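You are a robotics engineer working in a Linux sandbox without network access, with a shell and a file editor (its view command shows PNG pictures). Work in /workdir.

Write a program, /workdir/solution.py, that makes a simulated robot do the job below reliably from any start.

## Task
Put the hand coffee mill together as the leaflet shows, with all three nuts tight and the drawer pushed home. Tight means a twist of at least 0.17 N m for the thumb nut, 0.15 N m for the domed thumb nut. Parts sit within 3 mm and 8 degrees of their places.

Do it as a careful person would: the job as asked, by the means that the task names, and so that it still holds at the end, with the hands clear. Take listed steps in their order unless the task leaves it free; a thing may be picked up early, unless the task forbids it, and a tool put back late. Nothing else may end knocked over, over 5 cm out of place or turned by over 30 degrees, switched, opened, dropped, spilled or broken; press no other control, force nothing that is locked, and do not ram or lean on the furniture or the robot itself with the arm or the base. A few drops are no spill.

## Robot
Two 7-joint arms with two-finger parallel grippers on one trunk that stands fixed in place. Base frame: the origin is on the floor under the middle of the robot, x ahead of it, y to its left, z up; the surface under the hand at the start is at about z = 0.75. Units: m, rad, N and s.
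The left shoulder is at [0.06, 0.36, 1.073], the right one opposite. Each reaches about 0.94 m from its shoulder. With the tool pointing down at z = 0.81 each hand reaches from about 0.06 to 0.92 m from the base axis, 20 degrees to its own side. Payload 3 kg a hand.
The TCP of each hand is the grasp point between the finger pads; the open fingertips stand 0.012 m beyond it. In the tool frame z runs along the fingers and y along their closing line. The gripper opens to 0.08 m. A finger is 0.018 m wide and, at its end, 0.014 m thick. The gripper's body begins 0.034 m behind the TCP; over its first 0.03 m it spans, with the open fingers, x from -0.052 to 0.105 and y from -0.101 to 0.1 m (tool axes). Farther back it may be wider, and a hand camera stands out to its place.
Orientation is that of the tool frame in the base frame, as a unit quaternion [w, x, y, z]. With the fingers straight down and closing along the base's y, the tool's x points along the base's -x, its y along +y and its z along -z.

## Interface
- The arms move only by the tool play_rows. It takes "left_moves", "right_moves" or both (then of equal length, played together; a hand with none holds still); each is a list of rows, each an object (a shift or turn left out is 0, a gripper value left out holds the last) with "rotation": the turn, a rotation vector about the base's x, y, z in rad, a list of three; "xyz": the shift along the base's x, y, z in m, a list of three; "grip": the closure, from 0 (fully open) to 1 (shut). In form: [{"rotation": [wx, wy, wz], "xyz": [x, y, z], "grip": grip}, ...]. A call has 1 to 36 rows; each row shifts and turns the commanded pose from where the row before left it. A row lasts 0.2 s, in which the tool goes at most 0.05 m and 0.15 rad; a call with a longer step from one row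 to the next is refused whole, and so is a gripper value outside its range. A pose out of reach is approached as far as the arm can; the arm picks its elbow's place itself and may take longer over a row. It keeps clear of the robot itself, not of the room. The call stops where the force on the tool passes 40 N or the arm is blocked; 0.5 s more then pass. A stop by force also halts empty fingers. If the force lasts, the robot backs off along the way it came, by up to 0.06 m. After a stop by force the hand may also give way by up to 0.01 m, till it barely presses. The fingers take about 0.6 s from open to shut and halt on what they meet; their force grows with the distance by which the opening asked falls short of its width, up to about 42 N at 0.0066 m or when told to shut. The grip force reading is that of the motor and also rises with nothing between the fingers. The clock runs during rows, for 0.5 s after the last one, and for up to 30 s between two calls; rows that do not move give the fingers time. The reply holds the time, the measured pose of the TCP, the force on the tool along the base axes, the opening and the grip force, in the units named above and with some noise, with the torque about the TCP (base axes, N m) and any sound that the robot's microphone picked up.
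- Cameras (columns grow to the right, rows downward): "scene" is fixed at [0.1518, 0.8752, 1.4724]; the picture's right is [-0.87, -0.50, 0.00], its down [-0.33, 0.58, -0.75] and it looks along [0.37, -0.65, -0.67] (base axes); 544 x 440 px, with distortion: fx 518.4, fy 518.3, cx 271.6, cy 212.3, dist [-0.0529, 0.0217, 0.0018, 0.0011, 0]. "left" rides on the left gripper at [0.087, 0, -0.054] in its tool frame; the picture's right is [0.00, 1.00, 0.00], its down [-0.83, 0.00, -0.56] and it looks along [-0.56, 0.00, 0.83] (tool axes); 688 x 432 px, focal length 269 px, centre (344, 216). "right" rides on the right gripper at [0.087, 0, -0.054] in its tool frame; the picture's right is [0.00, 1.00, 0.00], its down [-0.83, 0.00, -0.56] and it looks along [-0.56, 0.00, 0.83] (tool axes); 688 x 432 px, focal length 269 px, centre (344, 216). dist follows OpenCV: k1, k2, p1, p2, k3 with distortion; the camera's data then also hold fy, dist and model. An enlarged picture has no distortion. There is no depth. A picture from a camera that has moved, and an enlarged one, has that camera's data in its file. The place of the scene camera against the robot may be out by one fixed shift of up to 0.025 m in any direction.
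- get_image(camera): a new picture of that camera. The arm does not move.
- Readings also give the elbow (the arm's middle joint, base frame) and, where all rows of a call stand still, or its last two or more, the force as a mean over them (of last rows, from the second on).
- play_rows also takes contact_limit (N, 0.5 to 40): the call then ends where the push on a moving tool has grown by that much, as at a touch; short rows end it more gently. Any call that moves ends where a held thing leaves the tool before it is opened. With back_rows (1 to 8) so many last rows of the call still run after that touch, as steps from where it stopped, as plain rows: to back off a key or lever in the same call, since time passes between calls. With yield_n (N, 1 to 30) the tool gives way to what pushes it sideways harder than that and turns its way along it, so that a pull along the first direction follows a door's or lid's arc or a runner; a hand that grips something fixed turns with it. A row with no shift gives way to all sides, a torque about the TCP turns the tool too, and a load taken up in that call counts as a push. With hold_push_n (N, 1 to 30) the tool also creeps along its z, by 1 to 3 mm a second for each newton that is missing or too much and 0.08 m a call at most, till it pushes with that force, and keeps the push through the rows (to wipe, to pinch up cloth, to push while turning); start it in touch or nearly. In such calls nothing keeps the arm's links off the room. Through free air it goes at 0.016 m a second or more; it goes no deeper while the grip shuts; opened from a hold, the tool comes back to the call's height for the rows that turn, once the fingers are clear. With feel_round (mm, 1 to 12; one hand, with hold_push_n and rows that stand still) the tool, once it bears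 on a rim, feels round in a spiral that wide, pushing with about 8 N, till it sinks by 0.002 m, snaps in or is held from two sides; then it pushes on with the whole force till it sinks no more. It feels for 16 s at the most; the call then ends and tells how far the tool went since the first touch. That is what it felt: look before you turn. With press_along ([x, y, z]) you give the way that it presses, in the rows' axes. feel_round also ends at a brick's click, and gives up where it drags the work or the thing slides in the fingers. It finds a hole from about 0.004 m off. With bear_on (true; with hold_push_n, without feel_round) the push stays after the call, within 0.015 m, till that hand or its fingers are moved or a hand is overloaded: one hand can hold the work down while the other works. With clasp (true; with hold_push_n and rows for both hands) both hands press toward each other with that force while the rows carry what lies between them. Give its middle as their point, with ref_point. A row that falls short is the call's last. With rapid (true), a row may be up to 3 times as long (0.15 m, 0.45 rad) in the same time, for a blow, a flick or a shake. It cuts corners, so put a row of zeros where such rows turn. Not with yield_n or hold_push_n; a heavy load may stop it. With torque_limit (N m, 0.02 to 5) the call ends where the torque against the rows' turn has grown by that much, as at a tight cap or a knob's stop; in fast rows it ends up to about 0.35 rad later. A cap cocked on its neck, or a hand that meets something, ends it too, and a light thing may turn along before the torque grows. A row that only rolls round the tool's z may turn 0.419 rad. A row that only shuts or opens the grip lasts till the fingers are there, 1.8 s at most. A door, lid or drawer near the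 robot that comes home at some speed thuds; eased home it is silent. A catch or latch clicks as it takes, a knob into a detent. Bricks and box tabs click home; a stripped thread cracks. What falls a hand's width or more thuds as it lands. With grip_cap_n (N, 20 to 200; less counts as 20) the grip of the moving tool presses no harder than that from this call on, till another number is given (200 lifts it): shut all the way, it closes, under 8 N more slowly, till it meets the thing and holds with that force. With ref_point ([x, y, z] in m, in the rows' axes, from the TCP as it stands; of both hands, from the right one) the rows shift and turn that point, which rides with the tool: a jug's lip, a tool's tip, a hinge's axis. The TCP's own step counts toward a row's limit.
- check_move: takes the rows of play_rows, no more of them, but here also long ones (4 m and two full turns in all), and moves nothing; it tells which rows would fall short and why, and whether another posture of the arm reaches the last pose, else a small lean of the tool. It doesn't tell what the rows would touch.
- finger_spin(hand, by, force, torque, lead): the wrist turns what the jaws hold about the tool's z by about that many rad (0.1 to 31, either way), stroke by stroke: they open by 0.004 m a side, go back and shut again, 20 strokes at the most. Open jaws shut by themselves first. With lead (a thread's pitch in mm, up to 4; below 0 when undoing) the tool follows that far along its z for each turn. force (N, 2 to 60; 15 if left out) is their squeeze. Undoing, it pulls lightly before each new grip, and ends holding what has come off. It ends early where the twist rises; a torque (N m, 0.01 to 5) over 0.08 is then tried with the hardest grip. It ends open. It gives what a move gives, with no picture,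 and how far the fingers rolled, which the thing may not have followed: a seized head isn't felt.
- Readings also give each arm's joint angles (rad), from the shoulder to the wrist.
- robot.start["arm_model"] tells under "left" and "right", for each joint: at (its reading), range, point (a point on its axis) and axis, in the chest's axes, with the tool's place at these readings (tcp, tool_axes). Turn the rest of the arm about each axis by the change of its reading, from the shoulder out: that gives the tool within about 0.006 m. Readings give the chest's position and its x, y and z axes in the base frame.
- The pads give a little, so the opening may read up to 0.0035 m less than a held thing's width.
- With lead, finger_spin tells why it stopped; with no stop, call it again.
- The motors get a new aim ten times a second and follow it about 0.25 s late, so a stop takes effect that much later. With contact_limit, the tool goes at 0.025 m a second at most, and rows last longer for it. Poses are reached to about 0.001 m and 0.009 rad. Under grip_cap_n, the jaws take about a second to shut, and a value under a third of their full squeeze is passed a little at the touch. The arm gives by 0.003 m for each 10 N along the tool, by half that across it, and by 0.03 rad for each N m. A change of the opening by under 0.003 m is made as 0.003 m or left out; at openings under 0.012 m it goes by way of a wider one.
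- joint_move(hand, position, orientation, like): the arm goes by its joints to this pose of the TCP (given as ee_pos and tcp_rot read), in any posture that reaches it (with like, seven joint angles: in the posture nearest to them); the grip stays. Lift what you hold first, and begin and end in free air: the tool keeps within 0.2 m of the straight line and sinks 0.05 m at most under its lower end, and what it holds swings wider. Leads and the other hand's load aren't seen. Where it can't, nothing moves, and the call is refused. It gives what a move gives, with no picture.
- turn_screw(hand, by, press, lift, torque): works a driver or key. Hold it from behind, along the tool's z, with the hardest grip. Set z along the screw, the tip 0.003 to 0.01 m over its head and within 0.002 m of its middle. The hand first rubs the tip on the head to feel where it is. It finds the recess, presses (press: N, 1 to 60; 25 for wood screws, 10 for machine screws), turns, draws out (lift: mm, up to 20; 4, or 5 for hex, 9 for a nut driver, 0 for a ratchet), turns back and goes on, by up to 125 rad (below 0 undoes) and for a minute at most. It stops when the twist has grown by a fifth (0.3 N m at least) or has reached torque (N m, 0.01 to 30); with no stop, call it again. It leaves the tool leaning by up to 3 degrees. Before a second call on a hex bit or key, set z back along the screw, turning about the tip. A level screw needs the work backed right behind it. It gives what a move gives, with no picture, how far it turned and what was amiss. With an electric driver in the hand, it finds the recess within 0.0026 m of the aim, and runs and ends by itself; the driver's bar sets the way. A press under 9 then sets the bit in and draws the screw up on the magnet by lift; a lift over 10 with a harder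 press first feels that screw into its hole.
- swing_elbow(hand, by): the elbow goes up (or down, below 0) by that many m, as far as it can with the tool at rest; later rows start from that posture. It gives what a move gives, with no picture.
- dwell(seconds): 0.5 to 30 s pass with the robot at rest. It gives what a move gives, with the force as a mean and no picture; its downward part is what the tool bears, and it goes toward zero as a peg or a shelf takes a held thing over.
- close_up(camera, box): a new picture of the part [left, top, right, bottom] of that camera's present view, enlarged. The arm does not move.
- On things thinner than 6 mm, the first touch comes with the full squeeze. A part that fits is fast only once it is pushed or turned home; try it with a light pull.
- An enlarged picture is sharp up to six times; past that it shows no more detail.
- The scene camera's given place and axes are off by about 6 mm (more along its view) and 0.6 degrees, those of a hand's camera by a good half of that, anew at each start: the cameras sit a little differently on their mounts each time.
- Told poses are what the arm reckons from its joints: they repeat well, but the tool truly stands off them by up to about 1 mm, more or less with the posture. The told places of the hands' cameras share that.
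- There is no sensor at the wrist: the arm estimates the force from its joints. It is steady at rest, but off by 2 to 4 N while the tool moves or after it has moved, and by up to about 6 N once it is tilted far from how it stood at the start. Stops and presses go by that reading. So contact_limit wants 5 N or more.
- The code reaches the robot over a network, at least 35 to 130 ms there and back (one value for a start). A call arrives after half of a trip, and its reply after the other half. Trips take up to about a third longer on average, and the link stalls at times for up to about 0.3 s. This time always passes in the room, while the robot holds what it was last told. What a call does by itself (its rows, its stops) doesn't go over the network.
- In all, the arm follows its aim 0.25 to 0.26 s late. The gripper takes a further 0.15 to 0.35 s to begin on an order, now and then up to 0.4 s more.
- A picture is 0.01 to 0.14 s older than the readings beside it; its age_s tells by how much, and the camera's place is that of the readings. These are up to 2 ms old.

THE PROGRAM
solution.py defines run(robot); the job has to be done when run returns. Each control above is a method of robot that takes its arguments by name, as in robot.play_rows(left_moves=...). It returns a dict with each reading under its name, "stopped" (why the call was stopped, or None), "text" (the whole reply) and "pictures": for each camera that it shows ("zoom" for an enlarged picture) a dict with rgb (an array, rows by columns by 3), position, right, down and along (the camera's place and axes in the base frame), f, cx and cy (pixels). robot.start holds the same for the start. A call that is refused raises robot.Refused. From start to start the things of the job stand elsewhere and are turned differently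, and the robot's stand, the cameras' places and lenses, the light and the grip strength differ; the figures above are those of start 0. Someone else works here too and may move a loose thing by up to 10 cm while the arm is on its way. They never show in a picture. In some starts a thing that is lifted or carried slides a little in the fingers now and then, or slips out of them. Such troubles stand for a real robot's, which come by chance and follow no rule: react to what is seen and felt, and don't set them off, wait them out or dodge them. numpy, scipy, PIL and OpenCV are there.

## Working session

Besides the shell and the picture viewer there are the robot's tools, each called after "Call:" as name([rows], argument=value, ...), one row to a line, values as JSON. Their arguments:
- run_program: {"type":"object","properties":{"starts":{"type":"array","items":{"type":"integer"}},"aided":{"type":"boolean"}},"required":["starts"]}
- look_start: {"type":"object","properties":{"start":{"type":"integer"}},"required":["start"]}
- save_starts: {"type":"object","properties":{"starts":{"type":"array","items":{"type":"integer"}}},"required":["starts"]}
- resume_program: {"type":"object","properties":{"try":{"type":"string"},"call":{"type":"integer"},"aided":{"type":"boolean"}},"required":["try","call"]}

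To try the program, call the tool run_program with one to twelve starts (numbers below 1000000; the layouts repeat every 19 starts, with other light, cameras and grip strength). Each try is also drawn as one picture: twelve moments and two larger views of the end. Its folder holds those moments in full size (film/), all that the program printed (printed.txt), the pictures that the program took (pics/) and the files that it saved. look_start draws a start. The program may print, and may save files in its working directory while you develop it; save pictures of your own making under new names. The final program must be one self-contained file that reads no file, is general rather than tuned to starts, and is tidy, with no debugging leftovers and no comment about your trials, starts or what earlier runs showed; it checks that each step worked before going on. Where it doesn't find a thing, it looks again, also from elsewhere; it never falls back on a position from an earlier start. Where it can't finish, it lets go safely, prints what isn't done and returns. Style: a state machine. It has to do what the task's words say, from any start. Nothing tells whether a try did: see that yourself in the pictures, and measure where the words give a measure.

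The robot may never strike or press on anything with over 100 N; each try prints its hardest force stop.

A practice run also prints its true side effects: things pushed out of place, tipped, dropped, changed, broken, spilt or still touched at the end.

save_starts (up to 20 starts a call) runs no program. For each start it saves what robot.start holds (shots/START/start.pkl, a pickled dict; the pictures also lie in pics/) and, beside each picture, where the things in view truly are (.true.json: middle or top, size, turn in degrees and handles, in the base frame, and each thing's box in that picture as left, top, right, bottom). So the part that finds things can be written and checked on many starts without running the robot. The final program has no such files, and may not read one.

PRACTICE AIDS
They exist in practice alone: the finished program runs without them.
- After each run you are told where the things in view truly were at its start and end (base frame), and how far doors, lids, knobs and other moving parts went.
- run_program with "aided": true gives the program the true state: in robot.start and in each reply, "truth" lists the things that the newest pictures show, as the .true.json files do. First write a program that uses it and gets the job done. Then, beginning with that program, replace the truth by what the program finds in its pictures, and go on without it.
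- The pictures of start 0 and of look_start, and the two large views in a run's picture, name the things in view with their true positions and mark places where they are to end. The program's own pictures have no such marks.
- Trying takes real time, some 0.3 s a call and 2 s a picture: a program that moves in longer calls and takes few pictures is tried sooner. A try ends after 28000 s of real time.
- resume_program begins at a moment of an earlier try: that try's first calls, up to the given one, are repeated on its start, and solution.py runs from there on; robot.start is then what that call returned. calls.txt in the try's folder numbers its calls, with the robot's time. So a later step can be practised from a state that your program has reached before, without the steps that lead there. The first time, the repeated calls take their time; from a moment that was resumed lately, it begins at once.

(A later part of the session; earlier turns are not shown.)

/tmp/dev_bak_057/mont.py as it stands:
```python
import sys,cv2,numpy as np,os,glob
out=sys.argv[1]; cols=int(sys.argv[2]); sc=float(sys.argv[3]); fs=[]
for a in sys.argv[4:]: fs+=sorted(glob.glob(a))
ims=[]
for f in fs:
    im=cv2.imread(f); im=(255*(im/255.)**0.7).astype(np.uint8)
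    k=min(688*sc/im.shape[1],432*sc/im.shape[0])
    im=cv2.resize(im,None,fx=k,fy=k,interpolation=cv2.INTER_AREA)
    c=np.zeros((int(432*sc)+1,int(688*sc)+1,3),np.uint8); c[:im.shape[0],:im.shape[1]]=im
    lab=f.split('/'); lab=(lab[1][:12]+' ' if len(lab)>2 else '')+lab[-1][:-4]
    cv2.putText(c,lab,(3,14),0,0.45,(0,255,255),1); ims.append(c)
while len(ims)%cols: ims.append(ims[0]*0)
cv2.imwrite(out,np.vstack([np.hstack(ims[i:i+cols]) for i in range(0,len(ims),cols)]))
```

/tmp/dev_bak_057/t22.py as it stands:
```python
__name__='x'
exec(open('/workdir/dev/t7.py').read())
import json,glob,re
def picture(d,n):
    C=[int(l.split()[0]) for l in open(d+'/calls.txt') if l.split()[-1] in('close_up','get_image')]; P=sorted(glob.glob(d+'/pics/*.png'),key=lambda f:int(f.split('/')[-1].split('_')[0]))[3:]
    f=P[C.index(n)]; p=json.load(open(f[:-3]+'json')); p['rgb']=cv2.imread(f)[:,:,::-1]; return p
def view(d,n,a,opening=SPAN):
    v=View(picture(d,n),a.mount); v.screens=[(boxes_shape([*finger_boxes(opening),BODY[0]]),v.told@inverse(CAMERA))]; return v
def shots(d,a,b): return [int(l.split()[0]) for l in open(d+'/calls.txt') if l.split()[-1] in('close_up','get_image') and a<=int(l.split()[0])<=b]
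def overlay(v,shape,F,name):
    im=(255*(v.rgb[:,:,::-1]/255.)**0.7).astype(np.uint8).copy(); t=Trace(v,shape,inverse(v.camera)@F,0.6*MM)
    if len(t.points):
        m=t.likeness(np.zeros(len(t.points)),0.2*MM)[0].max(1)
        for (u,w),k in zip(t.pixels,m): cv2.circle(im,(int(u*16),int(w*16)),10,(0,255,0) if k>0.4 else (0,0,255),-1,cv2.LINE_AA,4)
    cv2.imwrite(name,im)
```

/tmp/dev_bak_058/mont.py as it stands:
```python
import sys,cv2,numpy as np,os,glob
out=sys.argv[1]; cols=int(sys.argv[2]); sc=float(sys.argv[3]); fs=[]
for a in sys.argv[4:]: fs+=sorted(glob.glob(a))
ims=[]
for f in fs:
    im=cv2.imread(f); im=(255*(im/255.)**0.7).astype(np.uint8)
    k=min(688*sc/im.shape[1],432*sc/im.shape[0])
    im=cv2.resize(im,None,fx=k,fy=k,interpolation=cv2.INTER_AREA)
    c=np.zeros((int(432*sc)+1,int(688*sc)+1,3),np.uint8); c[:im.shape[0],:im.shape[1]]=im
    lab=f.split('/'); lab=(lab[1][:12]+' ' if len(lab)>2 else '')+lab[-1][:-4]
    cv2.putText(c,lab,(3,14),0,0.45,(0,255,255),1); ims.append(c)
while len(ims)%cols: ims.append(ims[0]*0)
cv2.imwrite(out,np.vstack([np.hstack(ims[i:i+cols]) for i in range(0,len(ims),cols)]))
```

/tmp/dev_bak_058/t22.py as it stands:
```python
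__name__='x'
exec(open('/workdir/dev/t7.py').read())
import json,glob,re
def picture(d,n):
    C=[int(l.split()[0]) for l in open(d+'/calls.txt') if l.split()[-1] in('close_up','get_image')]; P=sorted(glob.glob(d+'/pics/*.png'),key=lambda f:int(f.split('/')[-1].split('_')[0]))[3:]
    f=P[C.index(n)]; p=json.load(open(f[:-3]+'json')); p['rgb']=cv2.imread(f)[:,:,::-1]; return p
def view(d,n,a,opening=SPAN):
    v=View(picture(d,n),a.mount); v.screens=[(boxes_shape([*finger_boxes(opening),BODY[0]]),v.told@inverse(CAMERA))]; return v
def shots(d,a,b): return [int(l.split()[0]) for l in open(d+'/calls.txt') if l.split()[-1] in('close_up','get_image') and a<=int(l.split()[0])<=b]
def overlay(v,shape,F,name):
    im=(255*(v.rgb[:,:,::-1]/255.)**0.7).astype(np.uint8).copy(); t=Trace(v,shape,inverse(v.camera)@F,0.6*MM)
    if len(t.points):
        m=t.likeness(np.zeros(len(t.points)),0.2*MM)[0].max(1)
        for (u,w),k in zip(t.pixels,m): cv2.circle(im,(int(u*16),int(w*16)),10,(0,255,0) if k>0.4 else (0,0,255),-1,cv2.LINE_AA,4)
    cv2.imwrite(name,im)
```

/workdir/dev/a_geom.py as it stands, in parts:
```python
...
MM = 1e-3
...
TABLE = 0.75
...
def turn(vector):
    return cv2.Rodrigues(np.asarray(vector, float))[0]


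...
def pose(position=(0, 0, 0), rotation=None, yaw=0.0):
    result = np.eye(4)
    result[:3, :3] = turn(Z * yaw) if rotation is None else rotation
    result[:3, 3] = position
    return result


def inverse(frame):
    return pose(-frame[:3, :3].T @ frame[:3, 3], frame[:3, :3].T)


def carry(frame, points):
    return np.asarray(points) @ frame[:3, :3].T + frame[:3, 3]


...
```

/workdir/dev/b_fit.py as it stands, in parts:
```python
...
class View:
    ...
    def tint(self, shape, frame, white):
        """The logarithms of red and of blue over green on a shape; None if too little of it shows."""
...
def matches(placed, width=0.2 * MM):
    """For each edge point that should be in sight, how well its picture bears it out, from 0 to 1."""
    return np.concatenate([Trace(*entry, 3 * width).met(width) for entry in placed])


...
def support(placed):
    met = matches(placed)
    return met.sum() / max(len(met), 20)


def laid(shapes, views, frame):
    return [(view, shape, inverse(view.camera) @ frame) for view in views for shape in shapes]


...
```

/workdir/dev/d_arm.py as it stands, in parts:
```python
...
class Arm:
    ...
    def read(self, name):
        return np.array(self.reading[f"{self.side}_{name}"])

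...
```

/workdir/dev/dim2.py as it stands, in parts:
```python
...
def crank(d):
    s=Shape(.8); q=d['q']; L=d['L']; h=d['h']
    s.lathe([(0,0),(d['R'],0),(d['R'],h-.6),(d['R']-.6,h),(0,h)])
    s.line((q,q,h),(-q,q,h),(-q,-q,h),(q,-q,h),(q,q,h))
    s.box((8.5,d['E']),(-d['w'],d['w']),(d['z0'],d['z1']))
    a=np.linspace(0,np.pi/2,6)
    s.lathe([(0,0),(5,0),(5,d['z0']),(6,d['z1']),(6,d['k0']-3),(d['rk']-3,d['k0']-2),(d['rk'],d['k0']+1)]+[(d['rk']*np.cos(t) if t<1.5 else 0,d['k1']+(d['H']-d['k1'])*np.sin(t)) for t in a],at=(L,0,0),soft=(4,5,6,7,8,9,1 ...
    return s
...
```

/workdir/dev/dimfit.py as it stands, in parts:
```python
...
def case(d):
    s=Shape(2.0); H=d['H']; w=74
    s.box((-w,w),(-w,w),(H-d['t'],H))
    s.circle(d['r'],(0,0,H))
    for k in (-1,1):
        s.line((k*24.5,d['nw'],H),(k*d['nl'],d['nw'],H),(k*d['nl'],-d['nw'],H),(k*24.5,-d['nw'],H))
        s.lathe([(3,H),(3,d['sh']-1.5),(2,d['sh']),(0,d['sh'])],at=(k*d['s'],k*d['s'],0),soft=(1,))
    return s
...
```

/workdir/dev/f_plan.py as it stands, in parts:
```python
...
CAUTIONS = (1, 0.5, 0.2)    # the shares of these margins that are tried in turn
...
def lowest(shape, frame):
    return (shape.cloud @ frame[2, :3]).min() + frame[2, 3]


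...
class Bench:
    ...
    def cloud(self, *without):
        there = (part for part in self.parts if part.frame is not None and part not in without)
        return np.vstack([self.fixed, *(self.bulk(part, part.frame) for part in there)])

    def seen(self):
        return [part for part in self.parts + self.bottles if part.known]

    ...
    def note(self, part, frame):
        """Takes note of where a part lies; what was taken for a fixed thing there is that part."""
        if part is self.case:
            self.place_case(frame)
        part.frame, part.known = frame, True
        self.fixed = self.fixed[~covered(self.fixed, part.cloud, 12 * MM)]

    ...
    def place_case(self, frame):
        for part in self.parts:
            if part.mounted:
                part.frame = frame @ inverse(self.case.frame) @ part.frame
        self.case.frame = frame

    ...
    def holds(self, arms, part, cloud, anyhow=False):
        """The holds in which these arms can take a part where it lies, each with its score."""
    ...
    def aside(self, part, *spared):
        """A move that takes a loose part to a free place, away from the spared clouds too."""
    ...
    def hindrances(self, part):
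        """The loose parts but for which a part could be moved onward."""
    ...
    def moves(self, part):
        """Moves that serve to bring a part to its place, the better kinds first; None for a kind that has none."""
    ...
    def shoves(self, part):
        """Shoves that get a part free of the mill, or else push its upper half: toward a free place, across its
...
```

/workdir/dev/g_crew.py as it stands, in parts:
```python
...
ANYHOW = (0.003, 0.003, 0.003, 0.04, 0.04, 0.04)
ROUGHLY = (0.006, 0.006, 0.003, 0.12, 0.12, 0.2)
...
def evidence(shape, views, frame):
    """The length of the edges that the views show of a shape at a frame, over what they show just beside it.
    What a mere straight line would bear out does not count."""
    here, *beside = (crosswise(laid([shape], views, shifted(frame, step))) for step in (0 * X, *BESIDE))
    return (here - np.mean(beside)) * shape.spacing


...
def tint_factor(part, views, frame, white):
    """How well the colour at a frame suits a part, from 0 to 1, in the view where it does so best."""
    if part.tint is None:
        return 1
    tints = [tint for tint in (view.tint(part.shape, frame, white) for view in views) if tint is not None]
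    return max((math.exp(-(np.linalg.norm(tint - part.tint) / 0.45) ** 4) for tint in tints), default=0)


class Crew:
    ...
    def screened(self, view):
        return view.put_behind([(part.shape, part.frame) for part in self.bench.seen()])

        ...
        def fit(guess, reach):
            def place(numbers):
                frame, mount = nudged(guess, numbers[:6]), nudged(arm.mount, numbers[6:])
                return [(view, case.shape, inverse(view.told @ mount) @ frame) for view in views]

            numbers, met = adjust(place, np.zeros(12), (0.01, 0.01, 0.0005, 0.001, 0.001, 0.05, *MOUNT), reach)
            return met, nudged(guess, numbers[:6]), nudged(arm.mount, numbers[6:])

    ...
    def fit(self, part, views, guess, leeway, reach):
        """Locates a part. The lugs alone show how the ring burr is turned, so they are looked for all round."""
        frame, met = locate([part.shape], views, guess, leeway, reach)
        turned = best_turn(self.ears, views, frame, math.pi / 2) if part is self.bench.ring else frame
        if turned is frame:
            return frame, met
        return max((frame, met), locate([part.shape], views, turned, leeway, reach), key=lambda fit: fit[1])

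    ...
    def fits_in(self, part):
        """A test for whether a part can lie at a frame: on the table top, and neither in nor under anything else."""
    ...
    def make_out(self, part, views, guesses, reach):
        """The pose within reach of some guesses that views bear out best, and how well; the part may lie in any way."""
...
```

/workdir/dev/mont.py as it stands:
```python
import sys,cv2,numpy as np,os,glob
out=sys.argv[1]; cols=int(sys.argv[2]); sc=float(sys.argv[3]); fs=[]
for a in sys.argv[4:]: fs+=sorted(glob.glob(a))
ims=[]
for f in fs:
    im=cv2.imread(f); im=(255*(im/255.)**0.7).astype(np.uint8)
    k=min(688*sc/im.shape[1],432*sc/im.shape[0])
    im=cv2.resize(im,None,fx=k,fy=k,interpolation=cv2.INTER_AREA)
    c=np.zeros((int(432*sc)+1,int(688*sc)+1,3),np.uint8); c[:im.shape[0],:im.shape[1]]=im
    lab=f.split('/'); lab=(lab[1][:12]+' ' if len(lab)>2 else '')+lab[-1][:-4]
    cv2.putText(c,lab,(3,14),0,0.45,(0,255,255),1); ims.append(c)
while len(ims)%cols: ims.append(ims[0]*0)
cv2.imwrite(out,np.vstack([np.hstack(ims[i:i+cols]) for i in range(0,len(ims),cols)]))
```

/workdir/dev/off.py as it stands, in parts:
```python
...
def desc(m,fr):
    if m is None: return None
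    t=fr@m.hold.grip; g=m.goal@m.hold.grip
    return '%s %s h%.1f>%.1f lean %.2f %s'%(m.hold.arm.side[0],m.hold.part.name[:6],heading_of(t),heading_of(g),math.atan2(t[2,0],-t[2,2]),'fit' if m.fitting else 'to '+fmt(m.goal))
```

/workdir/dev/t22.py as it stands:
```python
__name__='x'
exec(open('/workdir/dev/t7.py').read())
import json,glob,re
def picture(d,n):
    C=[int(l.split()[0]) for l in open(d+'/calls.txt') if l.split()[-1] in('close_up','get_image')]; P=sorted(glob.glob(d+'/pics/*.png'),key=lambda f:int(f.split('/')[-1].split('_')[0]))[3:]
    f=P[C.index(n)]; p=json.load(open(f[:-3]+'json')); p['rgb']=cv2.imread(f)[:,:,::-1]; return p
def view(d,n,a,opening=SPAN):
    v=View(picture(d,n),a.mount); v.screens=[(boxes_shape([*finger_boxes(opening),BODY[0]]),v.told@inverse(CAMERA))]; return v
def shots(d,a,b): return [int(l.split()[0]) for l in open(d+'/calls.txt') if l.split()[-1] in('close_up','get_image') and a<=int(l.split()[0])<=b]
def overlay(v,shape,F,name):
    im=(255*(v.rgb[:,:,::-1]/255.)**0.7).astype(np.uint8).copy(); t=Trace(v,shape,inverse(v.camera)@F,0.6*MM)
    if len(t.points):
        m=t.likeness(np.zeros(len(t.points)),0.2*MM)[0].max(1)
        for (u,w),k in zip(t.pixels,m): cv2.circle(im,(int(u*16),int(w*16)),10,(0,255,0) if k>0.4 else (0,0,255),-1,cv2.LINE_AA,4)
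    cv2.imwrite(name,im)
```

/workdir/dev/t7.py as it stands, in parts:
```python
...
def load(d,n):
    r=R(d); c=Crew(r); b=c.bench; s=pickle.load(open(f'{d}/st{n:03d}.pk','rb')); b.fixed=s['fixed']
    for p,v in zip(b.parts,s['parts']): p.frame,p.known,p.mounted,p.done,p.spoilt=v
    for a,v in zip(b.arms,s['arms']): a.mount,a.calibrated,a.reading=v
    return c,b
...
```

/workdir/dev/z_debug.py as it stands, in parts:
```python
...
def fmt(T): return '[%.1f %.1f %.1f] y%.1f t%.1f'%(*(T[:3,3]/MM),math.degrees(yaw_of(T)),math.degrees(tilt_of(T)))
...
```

```bash
cd /workdir; d=runs/059_start187; python3 dev/mont.py /tmp/m.png 3 0.75 $d/d070_ex0.jpg $d/d071_ex0.jpg $d/d073_ex0.jpg $d/d070_ex1.jpg $d/d071_ex1.jpg $d/d073_ex1.jpg  $d/d068_ex0.jpg $d/d090_ex0.jpg $d/d090_ex1.jpg; cat dev/e_find.py
```

```text
# --------------------------------------------------------------------------- searching pictures

CELL = 2 * MM               # the grain of a bird's-eye map
TILE = 24                   # cells that share one template
WAYS = 8                    # edge directions that are told apart


class Rest:
    """One way in which a shape can lie on a level surface, and how it then looks from each side."""

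    def __init__(self, shape, up, symmetry):
        self.shape, self.up = shape, up
        tipped = Rotation.align_vectors([Z], [up])[0].as_matrix()
        cloud = shape.cloud @ tipped.T
        low, high = cloud.min(0), cloud.max(0)
        self.frame = pose(-np.array([*(low + high)[:2] / 2, low[2]]), tipped)
        self.radius = np.linalg.norm(carry(self.frame, shape.cloud)[:, :2], axis=1).max()
        period = 2 * math.pi / (symmetry if abs(up[2]) > 0.99 else 1)
        count = math.ceil(period * self.radius / (3.5 * CELL))
        self.yaws = np.arange(count) * period / count
        self.height = np.median(carry(self.frame, shape.points)[:, 2])
        self._looks = {}

    def look(self, slant, side):
        """Some of the edge points, with their directions, as seen at this slant from this side."""
        key = (min(round(slant / 0.25), 4), round(side / (math.pi / 8)) % 16)
        if key not in self._looks:
            eye = turn(Z * key[1] * math.pi / 8) @ turn(Y * max(0.25 * key[0], 0.05)) @ Z * 0.45
            points, tangents = self.shape.edges(carry(inverse(self.frame), eye))
            some = np.linspace(0, len(points) - 1, 56).astype(int)
            self._looks[key] = carry(self.frame, points[some]), tangents[some] @ self.frame[:3, :3].T
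        return self._looks[key]


def ranked(findings):
    """Findings that begin with their scores, the best first."""
    return sorted(findings, key=lambda finding: -finding[0])


def thinned(ups, symmetry, angle):
    """Those directions in a shape's axes that differ by an angle from all before them, given its symmetry."""
    spins, kept = np.array([turn(Z * k * 2 * math.pi / symmetry) for k in range(symmetry)]), []
    for up in ups:
        if all((spins @ up @ other).max() < math.cos(angle) for other in kept):
            kept.append(up)
    return kept


def stable_ups(shape):
    """The directions, in the shape's axes, that point up when it lies at rest; the lowest ways to lie come first."""
    faces, middle = ConvexHull(shape.cloud).equations, shape.cloud.mean(0)
    heights = -(faces[:, :3] @ middle + faces[:, 3])
    return [-faces[i, :3] for i in np.argsort(heights)
            if (faces[:, :3] @ (middle + faces[i, :3] * heights[i]) + faces[:, 3]).max() < 0.02 * MM]


def edge_layers(image, shown):
    """For each direction, a map that tells where the edges in the shown part of an image run that way."""
    dx, dy = (cv2.Sobel(image, -1, *order, scale=1 / 8) for order in ((0, 1), (1, 0)))
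    xx, xy, yy = (dx * dx).sum(2), (dx * dy).sum(2), (dy * dy).sum(2)
    strength = shown * (xx + yy) / (xx + yy + 0.012 ** 2)
    ways = map(level, np.arange(WAYS) * math.pi / WAYS)
    shares = ((s * s * xx - 2 * s * c * xy + c * c * yy) / (xx + yy + 1e-12) for c, s, _ in ways)
    return np.array([strength * share ** 5 for share in shares], np.float32)


def widened(layers, radii):
    return np.mean([[cv2.dilate(layer, np.ones((2 * radius + 1,) * 2)) for layer in layers] for radius in radii], 0)


def plan_layers(view, height, corner, size):
    """The edge layers of a bird's-eye map of the plane at a height."""
    xs, ys = (corner[i] + CELL * np.arange(size[i]) for i in (0, 1))
    pixels = view.project(np.stack([*np.meshgrid(xs, ys, indexing="ij"), np.full(size, height)], -1))
    image = view.sample(pixels, int(np.clip(math.log2(CELL * view.f / (view.camera[2, 3] - height)), 0, 3)))
    shown = view.inside(pixels) & (cv2.remap(view.unexplained, pixels.astype(np.float32), None, cv2.INTER_NEAREST) > 0)
    return widened(edge_layers(image, shown), (0, 1, 1))


def edge_map(view, *plane):
    """The layers of the edges that have come since an earlier view, if there is one, with tangles played down."""
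    layers = plan_layers(view, *plane)
    if view.earlier:
        layers = np.maximum(layers - plan_layers(view.earlier, *plane), 0)
    return (100 * (layers - 0.8 * layers.mean(0))).astype(np.int8)


def scan(views, rest, area):
    """The likeliest poses, with their scores, of a shape that lies in this way on an area (low, high) of the table."""
    height, pad = TABLE + rest.height, int(rest.radius / CELL) + 50
    tiles = np.ceil((area[1] - area[0]) / (TILE * CELL)).astype(int)
    corner, spins = area[0] - pad * CELL, np.array([turn(Z * yaw) for yaw in rest.yaws])
    maps = [edge_map(view, height, corner, tuple(tiles * TILE + 2 * pad)) for view in views]
    maps = [np.lib.stride_tricks.sliding_window_view(edges, (TILE, TILE), (1, 2)) for edges in maps]

    def likeness(eye, windows, middle):
        """How well one view bears the shape out, for each of its turns and each cell of a tile."""
        sight = eye - middle
        slant, side = math.acos(unit(sight)[2]), math.atan2(sight[1], sight[0])
        looks = np.array([rest.look(slant, side - yaw) for yaw in rest.yaws]) @ spins.transpose(0, 2, 1)[:, None]
        rays = np.stack([looks[:, 0], looks[:, 0] + looks[:, 1] * MM]) - sight
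        spots = eye[:2] + rays[..., :2] * (height - eye[2]) / rays[..., 2:]
        run = spots[1] - spots[0]
        way = np.round(np.arctan2(run[..., 1], run[..., 0]) * WAYS / math.pi).astype(int) % WAYS
        cells = np.round((spots[0] - corner) / CELL - TILE / 2).clip(0, np.array(windows.shape[1:3]) - 1).astype(int)
        return windows[way, cells[..., 0], cells[..., 1]].sum(1, dtype=np.int16).clip(0) / (100 * way.shape[1])

    found = []
    for tile in np.ndindex(*tiles):
        middle = np.array([*area[0] + (np.array(tile) + 0.5) * TILE * CELL, TABLE])
        scores = sum(likeness(view.camera[:3, 3], windows, middle) ** 2 for view, windows in zip(views, maps)
                     if view.inside(view.project(middle + Z * rest.height), -20))
        if np.any(scores):
            k, *cell = np.unravel_index(scores.argmax(), scores.shape)
            place = middle + np.array([*(np.array(cell) - TILE / 2) * CELL, 0])
            found.append((math.sqrt(scores[k].max()), pose(place, spins[k]) @ rest.frame))
    return ranked(found)[:14]


class Sieve:
    """A search for a shape in any pose at all: of many random poses, the better ones are kept and bettered."""

    ROUNDS = ((1, 2500, 8), (0.6, 700, 16), (0.35, 200, 30), (0.15, 60, 40))    # slack, poses kept, tries for each

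    def __init__(self, shape, views, perches):
        """perches(places) tells how high over the table the shape may lie at each of some places."""
        self.shape, self.views, self.perches = shape, views, perches
        self.random = np.random.default_rng(0)
        self.middle = shape.bounds.mean(0)
        self.hull = shape.cloud[ConvexHull(shape.cloud).vertices] - self.middle
        self.radius = np.linalg.norm(self.hull, axis=1).max()

    def floors(self, rotations):
        return TABLE - (rotations[:, 2] @ self.hull.T).min(1)

    def new_edges(self, view, scale):
        """The edge layers of a view at a scale, less those of an earlier view if there is one."""
        layers = edge_layers(*(cv2.resize(image, None, fx=scale, fy=scale, interpolation=cv2.INTER_AREA)
                               for image in (view.reduced(0), view.unexplained)))
        return np.maximum(layers - widened(self.new_edges(view.earlier, scale), (1,)), 0) if view.earlier else layers

    def map(self, view, place, slack):
        """A scale, and a view's edge layers at it, widened by a slack at a place and with tangles played down."""
        pixel = np.linalg.norm(view.camera[:3, 3] - place) / view.f
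        scale = min(pixel / np.clip(slack / 2, 0.4 * MM, 1.5 * MM), 1)
        cells = round(slack * scale / pixel)
        layers = widened(self.new_edges(view, scale), range((cells + 1) // 3, cells + 1))
        return scale, np.pad(layers - 0.6 * layers.mean(0), ((0, 0), (1, 1), (1, 1)))

    def rate(self, maps, rotations, places):
        """How well the views bear out each of many poses."""
        total = 0
        for view, (scale, layers) in zip(self.views, maps):
            axes = (rotations.transpose(0, 2, 1) @ view.camera[:3, :3]).astype(np.float32)
            middles = carry(inverse(view.camera), places)[:, None].astype(np.float32)
            sides = ((axes * middles).sum(2) @ SIDES.T).argmin(1)
            points, tangents = np.moveaxis(self.shape.looks[sides] @ axes[:, None], 1, 0)
            spots = (points + middles)[..., :2] / (points + middles)[..., 2:]
            run = tangents[..., :2] - spots * tangents[..., 2:]
            way = np.round(np.arctan2(run[..., 0], run[..., 1]) * WAYS / math.pi).astype(int) % WAYS
            cells = ((spots * view.f + view.centre + 0.5) * scale + 1).clip(0, np.array(layers.shape[:0:-1]) - 1)
            total += layers[way, cells[..., 1].astype(int), cells[..., 0].astype(int)].mean(1).clip(0) ** 2
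        return total

    def sift(self, centre, reach, count):
        """The likeliest, with their scores, of so many poses whose middles lie within a reach of a centre."""
        rotations = Rotation.random(count, self.random).as_matrix()
        places = centre[:2] + self.random.uniform(-reach, reach, (count, 2))
        places = np.column_stack([places, self.floors(rotations) + self.perches(places)])
        for share, keep, tries in self.ROUNDS:
            slack = share * min(3 * MM + 0.075 * self.radius, reach / 3)
            maps = [self.map(view, centre, slack) for view in self.views]
            scores = np.hstack([self.rate(maps, *lot) for lot in zip(*(np.array_split(one, 1 + len(one) // 3000)
                                                                       for one in (rotations, places)))])
            rotations, places, scores = (column[np.argsort(-scores)[:keep]] for column in (rotations, places, scores))
            for _ in range(tries):
                steps = self.random.normal(size=(keep, 6)) * self.random.uniform(0.1, 1, (keep, 1)) * slack
                turned = Rotation.from_rotvec(steps[:, 3:] * 1.6 / self.radius).as_matrix() @ rotations
                moved = places + steps[:, :3] * (1, 1, 0.5)
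                moved[:, 2] = self.floors(turned) + np.maximum(moved[:, 2] - self.floors(rotations), 0)
                rated = self.rate(maps, turned, moved)
                better = rated > scores
                rotations[better], places[better], scores[better] = turned[better], moved[better], rated[better]
        return ranked((math.sqrt(score), pose(place - rotation @ self.middle, rotation))
                      for score, rotation, place in zip(scores, rotations, places))


def relief(views):
    """Points on whatever stands above the table, from pictures taken a little apart at one height."""
    def local_mean(values):
        return cv2.blur(values, (5, 5))

    lead = views[0]
    images = [view.reduced(0) / cv2.GaussianBlur(view.reduced(0) + 0.02, (0, 0), 5) for view in views]
    images = [image * view.unmasked[..., None] for view, image in zip(views, images)]
    power = local_mean(((images[0] - local_mean(images[0])) ** 2).sum(2)) + 1e-3
    lens = np.array([[lead.f, 0, lead.centre[0]], [0, lead.f, lead.centre[1]], [0, 0, 1]])
    rays, eye = lead.camera[:3, :3] @ np.linalg.inv(lens), lead.camera[:3, 3]
    drops = 1 / np.arange(1 / (eye[2] - TABLE + 0.03), 1 / (eye[2] - TABLE - 0.28), 0.035)

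    def warped(view, image, drop):
        warp = lens @ view.camera[:3, :3].T @ (rays - np.outer(eye - view.camera[:3, 3], rays[2]) / drop)
        return cv2.warpPerspective(image, warp, power.shape[::-1], flags=cv2.WARP_INVERSE_MAP | cv2.INTER_LINEAR)

    costs = np.zeros((len(drops), *power.shape), np.uint8)
    for layer, drop in zip(costs, drops):
        misfit = sum((warped(view, image, drop) - images[0]) ** 2 for view, image in zip(views[1:], images[1:]))
        layer[:] = np.minimum(60 * local_mean(cv2.transform(misfit, np.ones((1, 3)))) / power, 255)
    open_below = cv2.erode(np.min([warped(view, view.unmasked, eye[2] - TABLE) for view in views], 0), np.ones((5, 5)))
    best, least = costs.argmin(0), costs.min(0)
    for near in range(-4, 5):
        np.put_along_axis(costs, np.clip(best + near, 0, len(drops) - 1)[None], 255, 0)
    sure = (costs.min(0) > 2.0 * least + 6) & (least < 60) & (open_below > 0)
    best = cv2.filterSpeckles(np.where(sure, best, -9).astype(np.int16), -9, 50, 1)[0]
    rows, columns = np.nonzero(best >= 0)
    pixels = np.stack([columns, rows, np.ones(len(rows))], 1)
    nearness, flat = 1 / drops[best[rows, columns]], 1 / (eye[2] - TABLE)
    bias = np.zeros(3)
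    for band in (0.1, 0.06, 0.04, 0.03):
        table = np.abs(nearness - flat - pixels @ bias) < band
        bias = np.linalg.lstsq(pixels[table], nearness[table] - flat, rcond=None)[0]
    ways = pixels @ rays.T
    points = eye - ways / (ways[:, 2] * (nearness - pixels @ bias))[:, None]
    return points[points[:, 2] > TABLE + 0.011]


def skyline(points):
    """A cloud over the tops and down the sides of whatever the points lie on."""
    gap, low, size = 6 * MM, np.array([0.1, -0.7]), (170, 280)
    cells = np.round((points[:, :2] - low) / gap).astype(int)
    within = ((cells >= 0) & (cells < size)).all(1)
    tops, counts = np.zeros(size, np.float32), np.zeros(size)
    np.maximum.at(tops, tuple(cells[within].T), points[within, 2] - TABLE)
    np.add.at(counts, tuple(cells[within].T), 1)
    tops = cv2.morphologyEx(tops * (counts > 5), cv2.MORPH_CLOSE, np.ones((7, 7)))
    count, islands = cv2.connectedComponents(cv2.dilate((tops > 0).astype(np.uint8), np.ones((3, 3))))
    cores = cv2.erode(tops, np.ones((3, 3))) > 0
    tops[np.bincount(islands[cores], minlength=count)[islands] == 0] = 0
    summits = (tops > 0.07) & (tops > cv2.dilate(tops, np.ones((11, 11))) - 0.015)
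    tops[summits] += 0.035              # a clear top, such as a bottle's neck, does not show in the pictures
    feet, cloud = cv2.erode(tops, np.ones((3, 3))), []
    for under in np.arange(0, 0.34, 2 * gap):
        cells = np.argwhere((tops > 0) & (tops - under >= feet))
        cloud.append(np.column_stack([low + gap * cells, TABLE + tops[tuple(cells.T)] - under]))
    return np.vstack(cloud)
```

View /tmp/m.png

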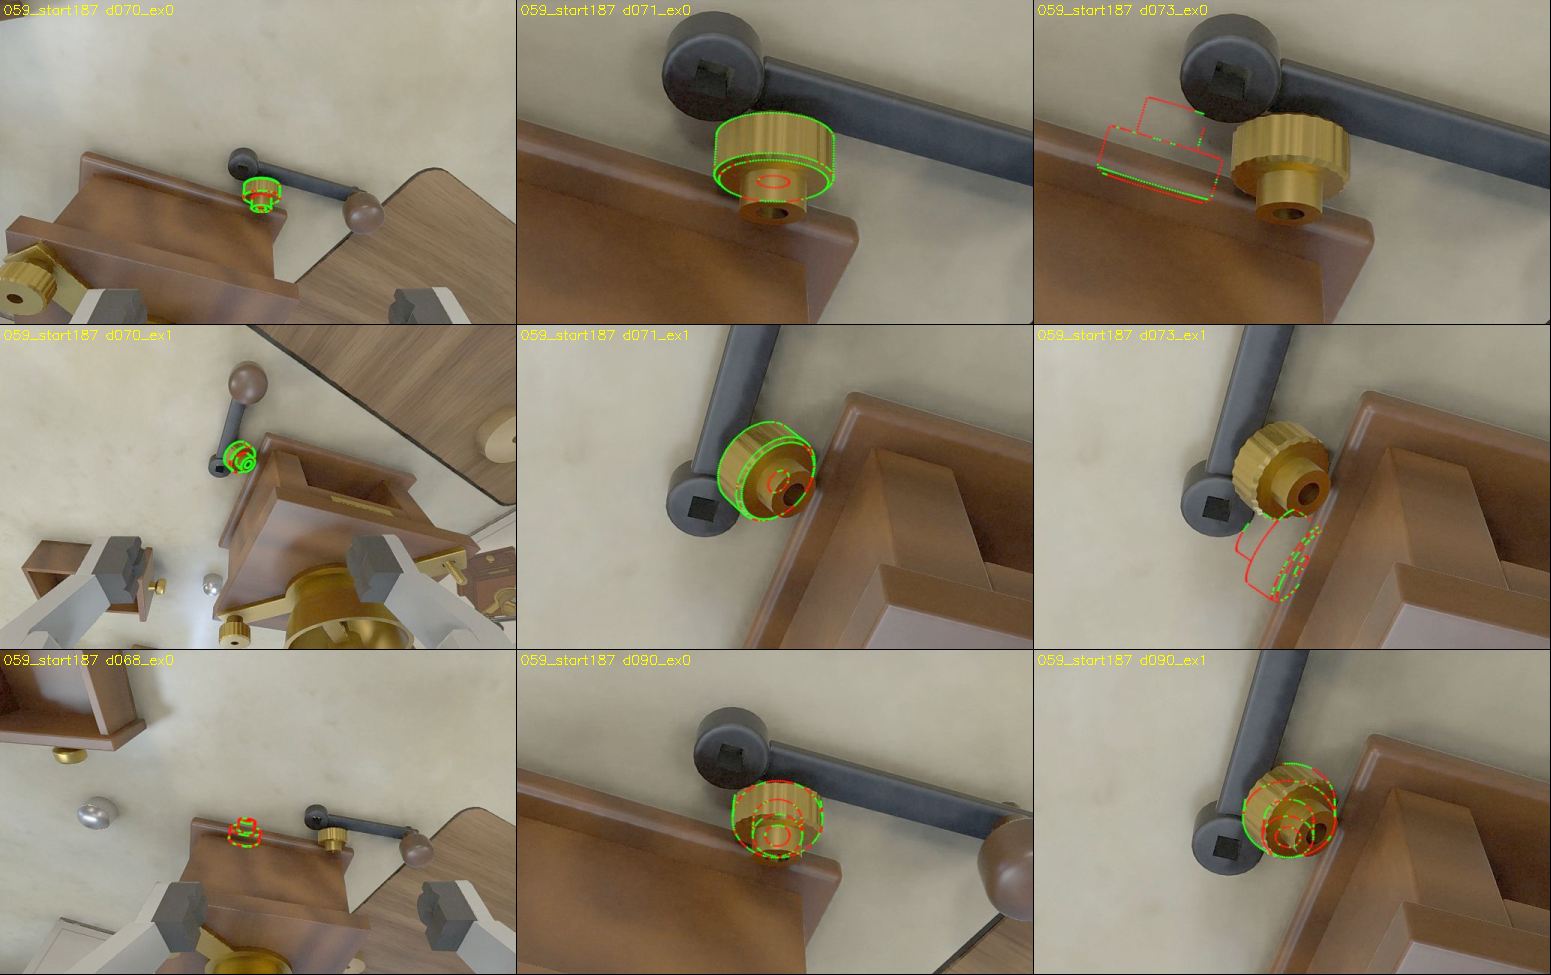

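```bash
cd /workdir; ls runs/059_start187/*.pk | tr '\n' ' ' | sed 's#runs/059_start187/##g'; sed -n '283,400p' dev/f_plan.py; cat > /tmp/t.py <<'EOF'
exec(open('/workdir/dev/t22.py').read())
d='runs/059_start187'
c,b=load(d,274); p=b.nuts[1]; c2,b2=load(d,299); b.place_case(b2.case.frame); p.known=False
V=[c.screened(view(d,k,b.left)) for k in shots(d,290,295)[-2:]]
F,m=c.make_out(p,V,[pose((.5,.325,.772),turn(X*2.55))],.07); print(fmt(F),m)
free=c.fits_in(p)
def info(F,V):
    solid=carry(F,p.shape.cloud[::7]); taken=cKDTree(np.vstack([one.cloud for one in b.seen() if one is not p]))
    hi=solid[solid[:,2]>solid[:,2].min()+6*MM]
    print(fmt(F),'free',free(F),'near share %.2f'%(taken.query(hi)[0]<3*MM).mean(),'tint %.2f'%tint_factor(p,V,F,b.left.white),'sup %.2f'%support(laid([p.shape],V,F)),'n',len(matches(laid([p.shape],V,F))),'low %.1f'%((lowest(p.shape,F)-TABLE)/MM),[v.tint(p.shape,F,b.left.white) for v in V],p.tint)
info(F,V)
pickle.dump(F,open('/tmp/F187.pk','wb'))
for n in (299,307):
    V=[c.screened(view(d,k,b.left)) for k in shots(d,n-4,n)[-2:]]
    G,m=c.fit(p,V,F,ROUGHLY,8*MM); info(G,V)
    G,m=c.fit(p,V,F,ANYHOW,3*MM); info(G,V)
    for k,v in enumerate(V): overlay(v,p.shape,G,'/tmp/o%d_%d.jpg'%(n,k))
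EOF
python3 /tmp/t.py
```

```text
st047.pk st067.pk st095.pk st124.pk st164.pk st186.pk st263.pk st274.pk st299.pk st354.pk st378.pk st423.pk st448.pk st468.pk st484.pk st512.pk st561.pk st573.pk st597.pk st621.pk st642.pk st689.pk st714.pk st738.pk start.pk tour.pk             if scores[key] is not None and (best[0] is None or scores[key] > best[0]):
                best = scores[key], entry
        return best

    def direct(self, arm, part, frame, scores, any_will_do=False):
        """The best move that takes a part from a frame straight onto the mill, if there is one."""
        cloud, best = self.cloud(part), (-math.inf, None)
        for cost, grip, width in grasps(part, frame, True):
            if 2 * (AMPLE_ROOM + 6 * MM) - cost <= best[0] or (any_will_do and best[1]):
                break
            hold = Hold(arm, part, grip, width)
            there, entry = self.landing(hold, cloud, scores)
            here = None if there is None else self.taking(hold, frame, cloud)
            if here is not None:
                swing = abs(wrap(heading_of(entry @ grip) - heading_of(frame @ grip)))
                best = max(best, (here + there - cost - 0.3 * MM * swing, Move(hold, entry, True)), key=lambda e: e[0])
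        return best[1]

    def free_spots(self, near, cloud):
        """A few places on the table, well apart, with much room about them and not far from a point."""
        grid = np.array(list(product(np.arange(0.38, 0.72, 0.02), np.arange(-0.1, 0.66, 0.02))))
        gaps = cKDTree(cloud[:, :2]).query(grid)[0]
        spots = []
        for i in np.argsort(0.12 * np.linalg.norm(grid - near[:2], axis=1) - np.minimum(gaps, 0.16)):
            if len(spots) < 4 and all(np.linalg.norm(grid[i] - spot) > 0.09 for spot in spots):
                spots.append(grid[i])
        return spots

    @staticmethod
    def lay_down(hold):
        """The lean at which a held part is best put on the table, and how it then comes to lie at heading 0."""
        shape, up, best = hold.part.shape, hold.grip[2, :3], (math.inf, None, None)
        for lean in (math.atan2(up[0], -up[2]), *np.arange(-0.59, 1.2, 0.07)):
            tool = stance((0, 0, 0), 0, lean)
            frame = tool @ inverse(hold.grip)
            drop = max(lowest(shape, frame) - underside(tool), 0)
            lying = toppled(shape, frame[:3, :3], Y) if drop < 12 * MM and abs(lean) < 1.2 else None
            if lying is not None:
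                tilt = math.acos(np.clip(abs(lying[2, 2]) if hold.part.reversible else lying[2, 2], -1, 1))
                fall = angle_between(frame, lying)
                cost = tilt + 0.4 * fall + 3 * max(fall - 0.7, 0) + drop / (20 * MM) + 0.6 * max(abs(lean) - 0.9, 0)
                best = min(best, (cost, lean, lying), key=lambda entry: entry[0])
        return best

    def set_downs(self, hold, spots, cloud, heading):
        """Places on the table for a held part, as (its pose when let go, its pose at rest)."""
        _, lean, lying = self.lay_down(hold)
        shape = hold.part.shape
        for spot, swing in product(spots if lean is not None else (), sorted(np.arange(-6, 6) * math.pi / 6, key=abs)):
            poses = []
            for frame in (stance((0, 0, 0), 0, lean) @ inverse(hold.grip), pose(rotation=lying)):
                frame = pose(yaw=heading + swing) @ frame
                poses.append(shifted(frame, [*spot - hold.part.middle(frame)[:2], TABLE - lowest(shape, frame)]))
            poses[0] = shifted(poses[0], Z * max(TABLE - underside(poses[0] @ hold.grip), 0))
            tool = poses[0] @ hold.grip
            if (gap_to_boxes(carry(inverse(poses[0]), cloud), shape.bounds[None]) > AMPLE_ROOM
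                    and self.ease(hold.arm, [tool, shifted(tool, Z * HOVER)], hold.width + TO_LET_GO, cloud)):
                yield poses

    def staged(self, arm, part, suits):
        """A move that puts a part on the table in a pose that suits a test, and as upright as it can."""
        cloud = self.cloud(part)
        holds = sorted(self.holds([arm], part, cloud), key=lambda entry: 0.15 * self.lay_down(entry[0])[0] - entry[1])
        spots = self.free_spots(part.middle(), cloud)
        for hold, _ in holds[:6]:
            for goal, lying in islice(self.set_downs(hold, spots, cloud, heading_of(part.frame @ hold.grip)), 16):
                if suits(lying):
                    return Move(hold, goal, False)
        return None

    def rights(self, hold):
        """Whether a part can be put down from a hold a good deal more upright than it lies."""
        lying = self.lay_down(hold)[2]
        return lying is not None and tilt_of(lying) < tilt_of(hold.part.frame) - 0.5

    def aside(self, part, *spared):
        """A move that takes a loose part to a free place, away from the spared clouds too."""
        cloud = self.cloud(part)
        spots = self.free_spots(part.middle(), np.vstack([self.cloud(), *spared]))
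        for hold, _ in sorted(self.holds(self.arms, part, cloud, True), key=lambda entry: -entry[1]):
            for goal, _ in self.set_downs(hold, spots, np.vstack([cloud, *spared]), heading_of(part.frame @ hold.grip)):
                return Move(hold, goal, False)
        return None

    def built(self, part):
        """A cloud over the fixed things and over the mill as it will stand when a part's turn comes."""
        frame, earlier = self.case.frame, self.parts[1:self.parts.index(part)]
        near = self.fixed[np.linalg.norm(self.fixed - frame[:3, 3], axis=1) < 0.7]
        places = [(one, frame @ one.entry) for one in earlier]
        if part is self.dome:
            places += [(self.crank, frame @ self.crank.entry @ pose(yaw=k * math.pi / 4)) for k in range(1, 8)]
        return np.vstack([near, self.case.cloud, *(self.bulk(*place) for place in places)])

    def barred(self, part, stage):
        """Whether the mill, built up to a stage, keeps both hands from a part where it lies."""
        return (apart(part.frame, self.case.frame) < 0.3 and not any(self.holds(self.arms, part, self.built(stage)))
                and any(self.holds(self.arms, part, self.fixed)))

    def onward(self, part):
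        """A move that fits a part, or else one that lays it down in a better way; None if there is none."""
        def nearer(lying):
            return (tilt_of(lying) < tilt_of(part.frame) - 0.5
                    or any(self.direct(arm, part, lying, scores, True) for arm in self.arms))

        def rightable(lying):
            return any(self.taking(hold, lying, cloud) for hold in righting)

        cloud, scores = self.cloud(part), {}
        move = (first(self.direct(arm, part, part.frame, scores) for arm in self.arms)
                or first(self.staged(arm, part, nearer) for arm in self.arms))
        if move is None and tilt_of(part.frame) > 0.5:
            holds = (Hold(arm, part, *grasp[1:]) for arm in self.arms for grasp in grasps(part, part.frame, False))
            righting = [hold for hold in holds if self.rights(hold)]
            move = first(self.staged(arm, part, rightable) for arm in self.arms)
        return move

    def hindrances(self, part):
        """The loose parts but for which a part could be moved onward."""
[516.3 258.6 759.5] yaw -178.9 tilt 76.24 0.34356193853073774
[516.3 258.6 759.5] yaw -178.9 tilt 76.24 free True near share 0.16 tint 0.40 sup 0.34 n 652 low -0.8 [array([ 0.41527914, -0.15902245]), array([ 0.16895346, -0.11963048])] (0.15, -0.56)
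[517.3 258.9 760.5] yaw -179.5 tilt 74.39 free False near share 0.40 tint 0.40 sup 0.38 n 92 low 0.6 [None, array([ 0.06802749, -0.12726551])] (0.15, -0.56)
[517.2 259.3 761.2] yaw -178.8 tilt 75.98 free False near share 0.36 tint 0.40 sup 0.34 n 99 low 1.0 [None, array([ 0.0714454 , -0.12651391])] (0.15, -0.56)
[518.0 259.3 759.9] yaw -177.1 tilt 73.25 free False near share 0.36 tint 0.00 sup 0.47 n 56 low 0.2 [None, None] (0.15, -0.56)
[517.9 259.4 760.2] yaw -178.0 tilt 75.28 free False near share 0.28 tint 0.00 sup 0.45 n 65 low 0.1 [None, None] (0.15, -0.56)
```

```bash
cd /workdir; cat > /tmp/t.py <<'EOF'
exec(open('/workdir/dev/t22.py').read())
d='runs/059_start187'
c,b=load(d,274); p=b.nuts[1]; c2,b2=load(d,299); b.place_case(b2.case.frame); p.known=False
V=[c.screened(view(d,k,b.left)) for k in shots(d,290,295)[-2:]]
F=max((pose((.5,.3252,.773),turn(Z*a)@turn(X*math.radians(147))) for a in np.arange(0,6.3,.04)),key=lambda F:support(laid([p.shape],V,F)))
F,m=c.fit(p,V,F,ANYHOW,3*MM)
free=c.fits_in(p)
def info(F,V):
    solid=carry(F,p.shape.cloud[::7]); taken=cKDTree(np.vstack([one.cloud for one in b.seen() if one is not p]))
    hi=solid[solid[:,2]>solid[:,2].min()+6*MM]
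    print(fmt(F),'free',free(F),'near share %.2f'%(taken.query(hi)[0]<3*MM).mean(),'tint %.2f'%tint_factor(p,V,F,b.left.white),'sup %.2f'%support(laid([p.shape],V,F)),'n',len(matches(laid([p.shape],V,F))),'low %.1f'%((lowest(p.shape,F)-TABLE)/MM),[v.tint(p.shape,F,b.left.white) for v in V],p.tint,'ev %.0f'%(evidence(p.shape,V,F)/MM))
info(F,V)
pickle.dump(F,open('/tmp/F187.pk','wb'))
for n in (299,307):
    V=[c.screened(view(d,k,b.left)) for k in shots(d,n-4,n)[-2:]]
    G,m=c.fit(p,V,F,ROUGHLY,8*MM); info(G,V)
    G,m=c.fit(p,V,F,ANYHOW,3*MM); info(G,V)
    for k,v in enumerate(V): overlay(v,p.shape,G,'/tmp/o%d_%d.jpg'%(n,k))
print(b.left.white, b.left.calibrated)
EOF
python3 /tmp/t.py; grep -n "white" dev/d_arm.py; grep -n "tint\|BRASS" dev/c_parts.py
```

```text
[500.0 325.2 773.0] yaw -59.5 tilt 146.99 free True near share 0.12 tint 0.14 sup 0.68 n 775 low 1.6 [array([ 0.38743805, -1.03842587]), array([ 0.378806  , -1.29886206])] (0.15, -0.56) ev 90
[500.2 325.1 772.7] yaw -59.5 tilt 147.12 free True near share 0.12 tint 0.30 sup 0.72 n 774 low 1.3 [array([ 0.44438134, -0.92929907]), array([ 0.42665476, -1.42169016])] (0.15, -0.56) ev 85
[500.2 325.1 772.7] yaw -59.5 tilt 147.12 free True near share 0.12 tint 0.32 sup 0.72 n 774 low 1.3 [array([ 0.44438134, -0.92152082]), array([ 0.42665476, -1.42169016])] (0.15, -0.56) ev 85
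[500.2 325.0 772.3] yaw -59.4 tilt 147.17 free True near share 0.12 tint 0.48 sup 0.70 n 774 low 0.9 [array([ 0.26680782, -0.95869673]), array([ 0.41662813, -1.49183261])] (0.15, -0.56) ev 79
[500.2 325.0 772.3] yaw -59.5 tilt 147.15 free True near share 0.12 tint 0.52 sup 0.70 n 774 low 0.9 [array([ 0.26388813, -0.94681012]), array([ 0.4196987 , -1.49261703])] (0.15, -0.56) ev 80
[128. 124. 108.] True
117:        self.white = self.view(robot.start["pictures"][side]).white
129:    tint: tuple                     # see View.tint
```

```bash
cd /workdir; sed -n '120,215p' dev/c_parts.py; cat > /tmp/t.py <<'EOF'
exec(open('/workdir/dev/t22.py').read())
d='runs/059_start187'
c,b=load(d,299); p=b.nuts[1]; F=pickle.load(open('/tmp/F187.pk','rb')); b.note(p,F)
for cau in CAUTIONS:
    b.caution=cau
    t0=time.time()
    print(cau,'holds',len(list(b.holds(b.arms,p,b.cloud(p),True))),'no crank',len(list(b.holds(b.arms,p,b.cloud(p,b.crank),True))),'no mill',len(list(b.holds(b.arms,p,b.cloud(p,*[q for q in b.parts if q.mounted],b.case),True))),'neither',len(list(b.holds(b.arms,p,b.cloud(p,b.crank,*[q for q in b.parts if q.mounted],b.case),True))))
    print('  crank holds',len(list(b.holds(b.arms,b.crank,b.cloud(b.crank),True))),'aside',desc(b.aside(b.crank),b.crank.frame),'hind',[q.name for q in b.hindrances(p)])
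    print('  moves',[desc(m,m and m.hold.part.frame) for m in b.moves(p)],'shove',next(b.shoves(p),None) is not None,'%.0fs'%(time.time()-t0))
print(fmt(b.case.frame),fmt(b.crank.frame),fmt(inverse(b.case.frame)@F))
EOF
python3 /tmp/t.py
```

```text
@dataclass(eq=False)
class Part:
    """A part of the mill: what it looks like, how it is held and fitted, and what is known of it."""

    name: str
    shape: Shape
    symmetry: int                   # how many turns about its z look alike
    tint: tuple                     # see View.tint
    pinches: list
    entry: np.ndarray = None        # where the hand lets go of it, in the case's axes
    gates: tuple = ()               # how far before the entry the hand stops to take aim, mm
    way: tuple = (0, 0, 1)          # from the entry back along the way that it comes
    rest_of_way: float = 0          # how far it is then screwed or pushed on, mm
    twist: float = 0                # at which it counts as tight, N m
    reversible: bool = False
    frame: np.ndarray = None        # its pose when last seen
    known: bool = False
    mounted: bool = False
    done: bool = False
    spoilt: tuple = ()              # tool poses at which taking it has failed
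    in_vain: tuple = ()             # places where it has been looked for since it was lost

    @cached_property
    def rests(self):
        """The ways in which it can lie by itself, upright first."""
        ups = thinned([Z, *stable_ups(self.shape)], self.symmetry, 0.3)
        return [Rest(self.shape, up, self.symmetry) for up in ups if not (self.reversible and up[2] < -0.9)]

    @property
    def slack(self):
        """How far short of its entry it may come to rest, as a nut does on the start of its thread."""
        return (2 + 0.3 * self.rest_of_way) * MM

    @property
    def cloud(self):
        return carry(self.frame, self.shape.cloud)

    def corners(self, margin=6 * MM):
        return carry(self.frame, list(product(*(self.shape.bounds + [[-margin], [margin]]).T)))

    def middle(self, frame=None):
        return carry(self.frame if frame is None else frame, self.shape.bounds.mean(0))


def mill_parts():
    """The parts in the order of the leaflet."""
    plate = [Pinch(48.3 * side * axis + 82 * Z, (axis, -axis), 51.3, 5) for axis in (Y, X) for side in (-1, 1)]
    walls = [Pinch((37.6 * side, y, 29), ALONG, 4.8, 7, y < 20) for y in (18, 56, 96) for side in (-1, 1)]
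    nuts = [Part(f"{which} thumb nut", nut_shape(), ROUND, (0.15, -0.56), [Pinch((0, 0, 13), None, 25, 6.5)],
                 seat(side * STUD, side * STUD, 98), (11,), rest_of_way=7, twist=0.17)
            for which, side in (("first", 1), ("second", -1))]
    return [
        Part("case", case_shape(), 2, (0.35, -0.2), plate),
        Part("spindle", spindle_shape(), ROUND, (0.08, -0.06), [Pinch((0, 0, 82), None, 9.8, 6)],
             seat(0, 0, 54), (56, 17)),
        Part("ring burr", ring_shape(), 2, (0.04, 0.0),
             [Pinch((0, 0, 26), None, 47, 3.6), *(Pinch((0, 0, z), None, 47, 5, False) for z in (14, 4))],
             seat(0, 0, 67), (111, 24)),
        Part("hopper", hopper_shape(), 2, (0.44, -1.1),
             [Pinch((0, 0, 48.5), None, 22, 6), Pinch((0, 0, 51), None, 22, 4, False),
              Pinch((0, 0, 2), ACROSS, 68.2, 4, False)], seat(0, 0, LID, math.pi / 4), (91, 60, 21)),
        *nuts,
        Part("collar", collar_shape(), ROUND, (0.77, -0.13), [Pinch((0, 0, 4), None, 32, 2.8)],
             seat(0, 0, 141), (34,), reversible=True),
        Part("crank", crank_shape(), 1, (0.07, 0.06),
             [Pinch((21, 0, 5.9), (Y,), 11.2, 4.7), Pinch((45, 0, 5.9), ACROSS, 11.2, 4.7, False),
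              Pinch((85, 0, 27), None, 25.7, 6, False), Pinch((45, 0, 5.9), (Z, -Z), 3.8, 4, False)],
             seat(0, 0, 150), (33,)),
        Part("domed nut", dome_shape(), ROUND, (0.03, 0.03), [Pinch((0, 0, 6.6), None, 25, 5.2)],
             seat(0, 0, 165), (11,), rest_of_way=5, twist=0.15),
        Part("drawer", drawer_shape(), 1, (0.33, -0.27),
             [*walls, Pinch((0, 113.8, 29), ACROSS, 4.8, 7, False), Pinch((0, -21.6, 21), ALONG, 17.4, 6, False)],
             seat(0, -110, 12.8), (94,), (0, -1, 0), 45.8),
    ]
1 holds 0 no crank 0 no mill 19 neither 158
  crank holds 27 aside l crank h-0.7>-0.7 lean -0.30 to [393.9 498.5 750.0] yaw 108.5 tilt 0.02 hind []
  moves [None] shove False 21s
0.5 holds 0 no crank 0 no mill 32 neither 160
  crank holds 29 aside l crank h-0.7>-0.7 lean -0.30 to [393.9 498.5 750.0] yaw 108.5 tilt 0.02 hind []
  moves [None, None] shove False 23s
0.2 holds 0 no crank 0 no mill 46 neither 161
  crank holds 32 aside l crank h-0.7>-0.7 lean -0.30 to [393.9 498.5 750.0] yaw 108.5 tilt 0.02 hind []
  moves [None, None] shove False 22s
[591.3 298.1 749.9] yaw -164.9 tilt 0.03 [489.0 301.4 750.0] yaw 108.5 tilt 0.03 [81.1 -49.9 23.1] yaw 105.4 tilt 146.96
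```

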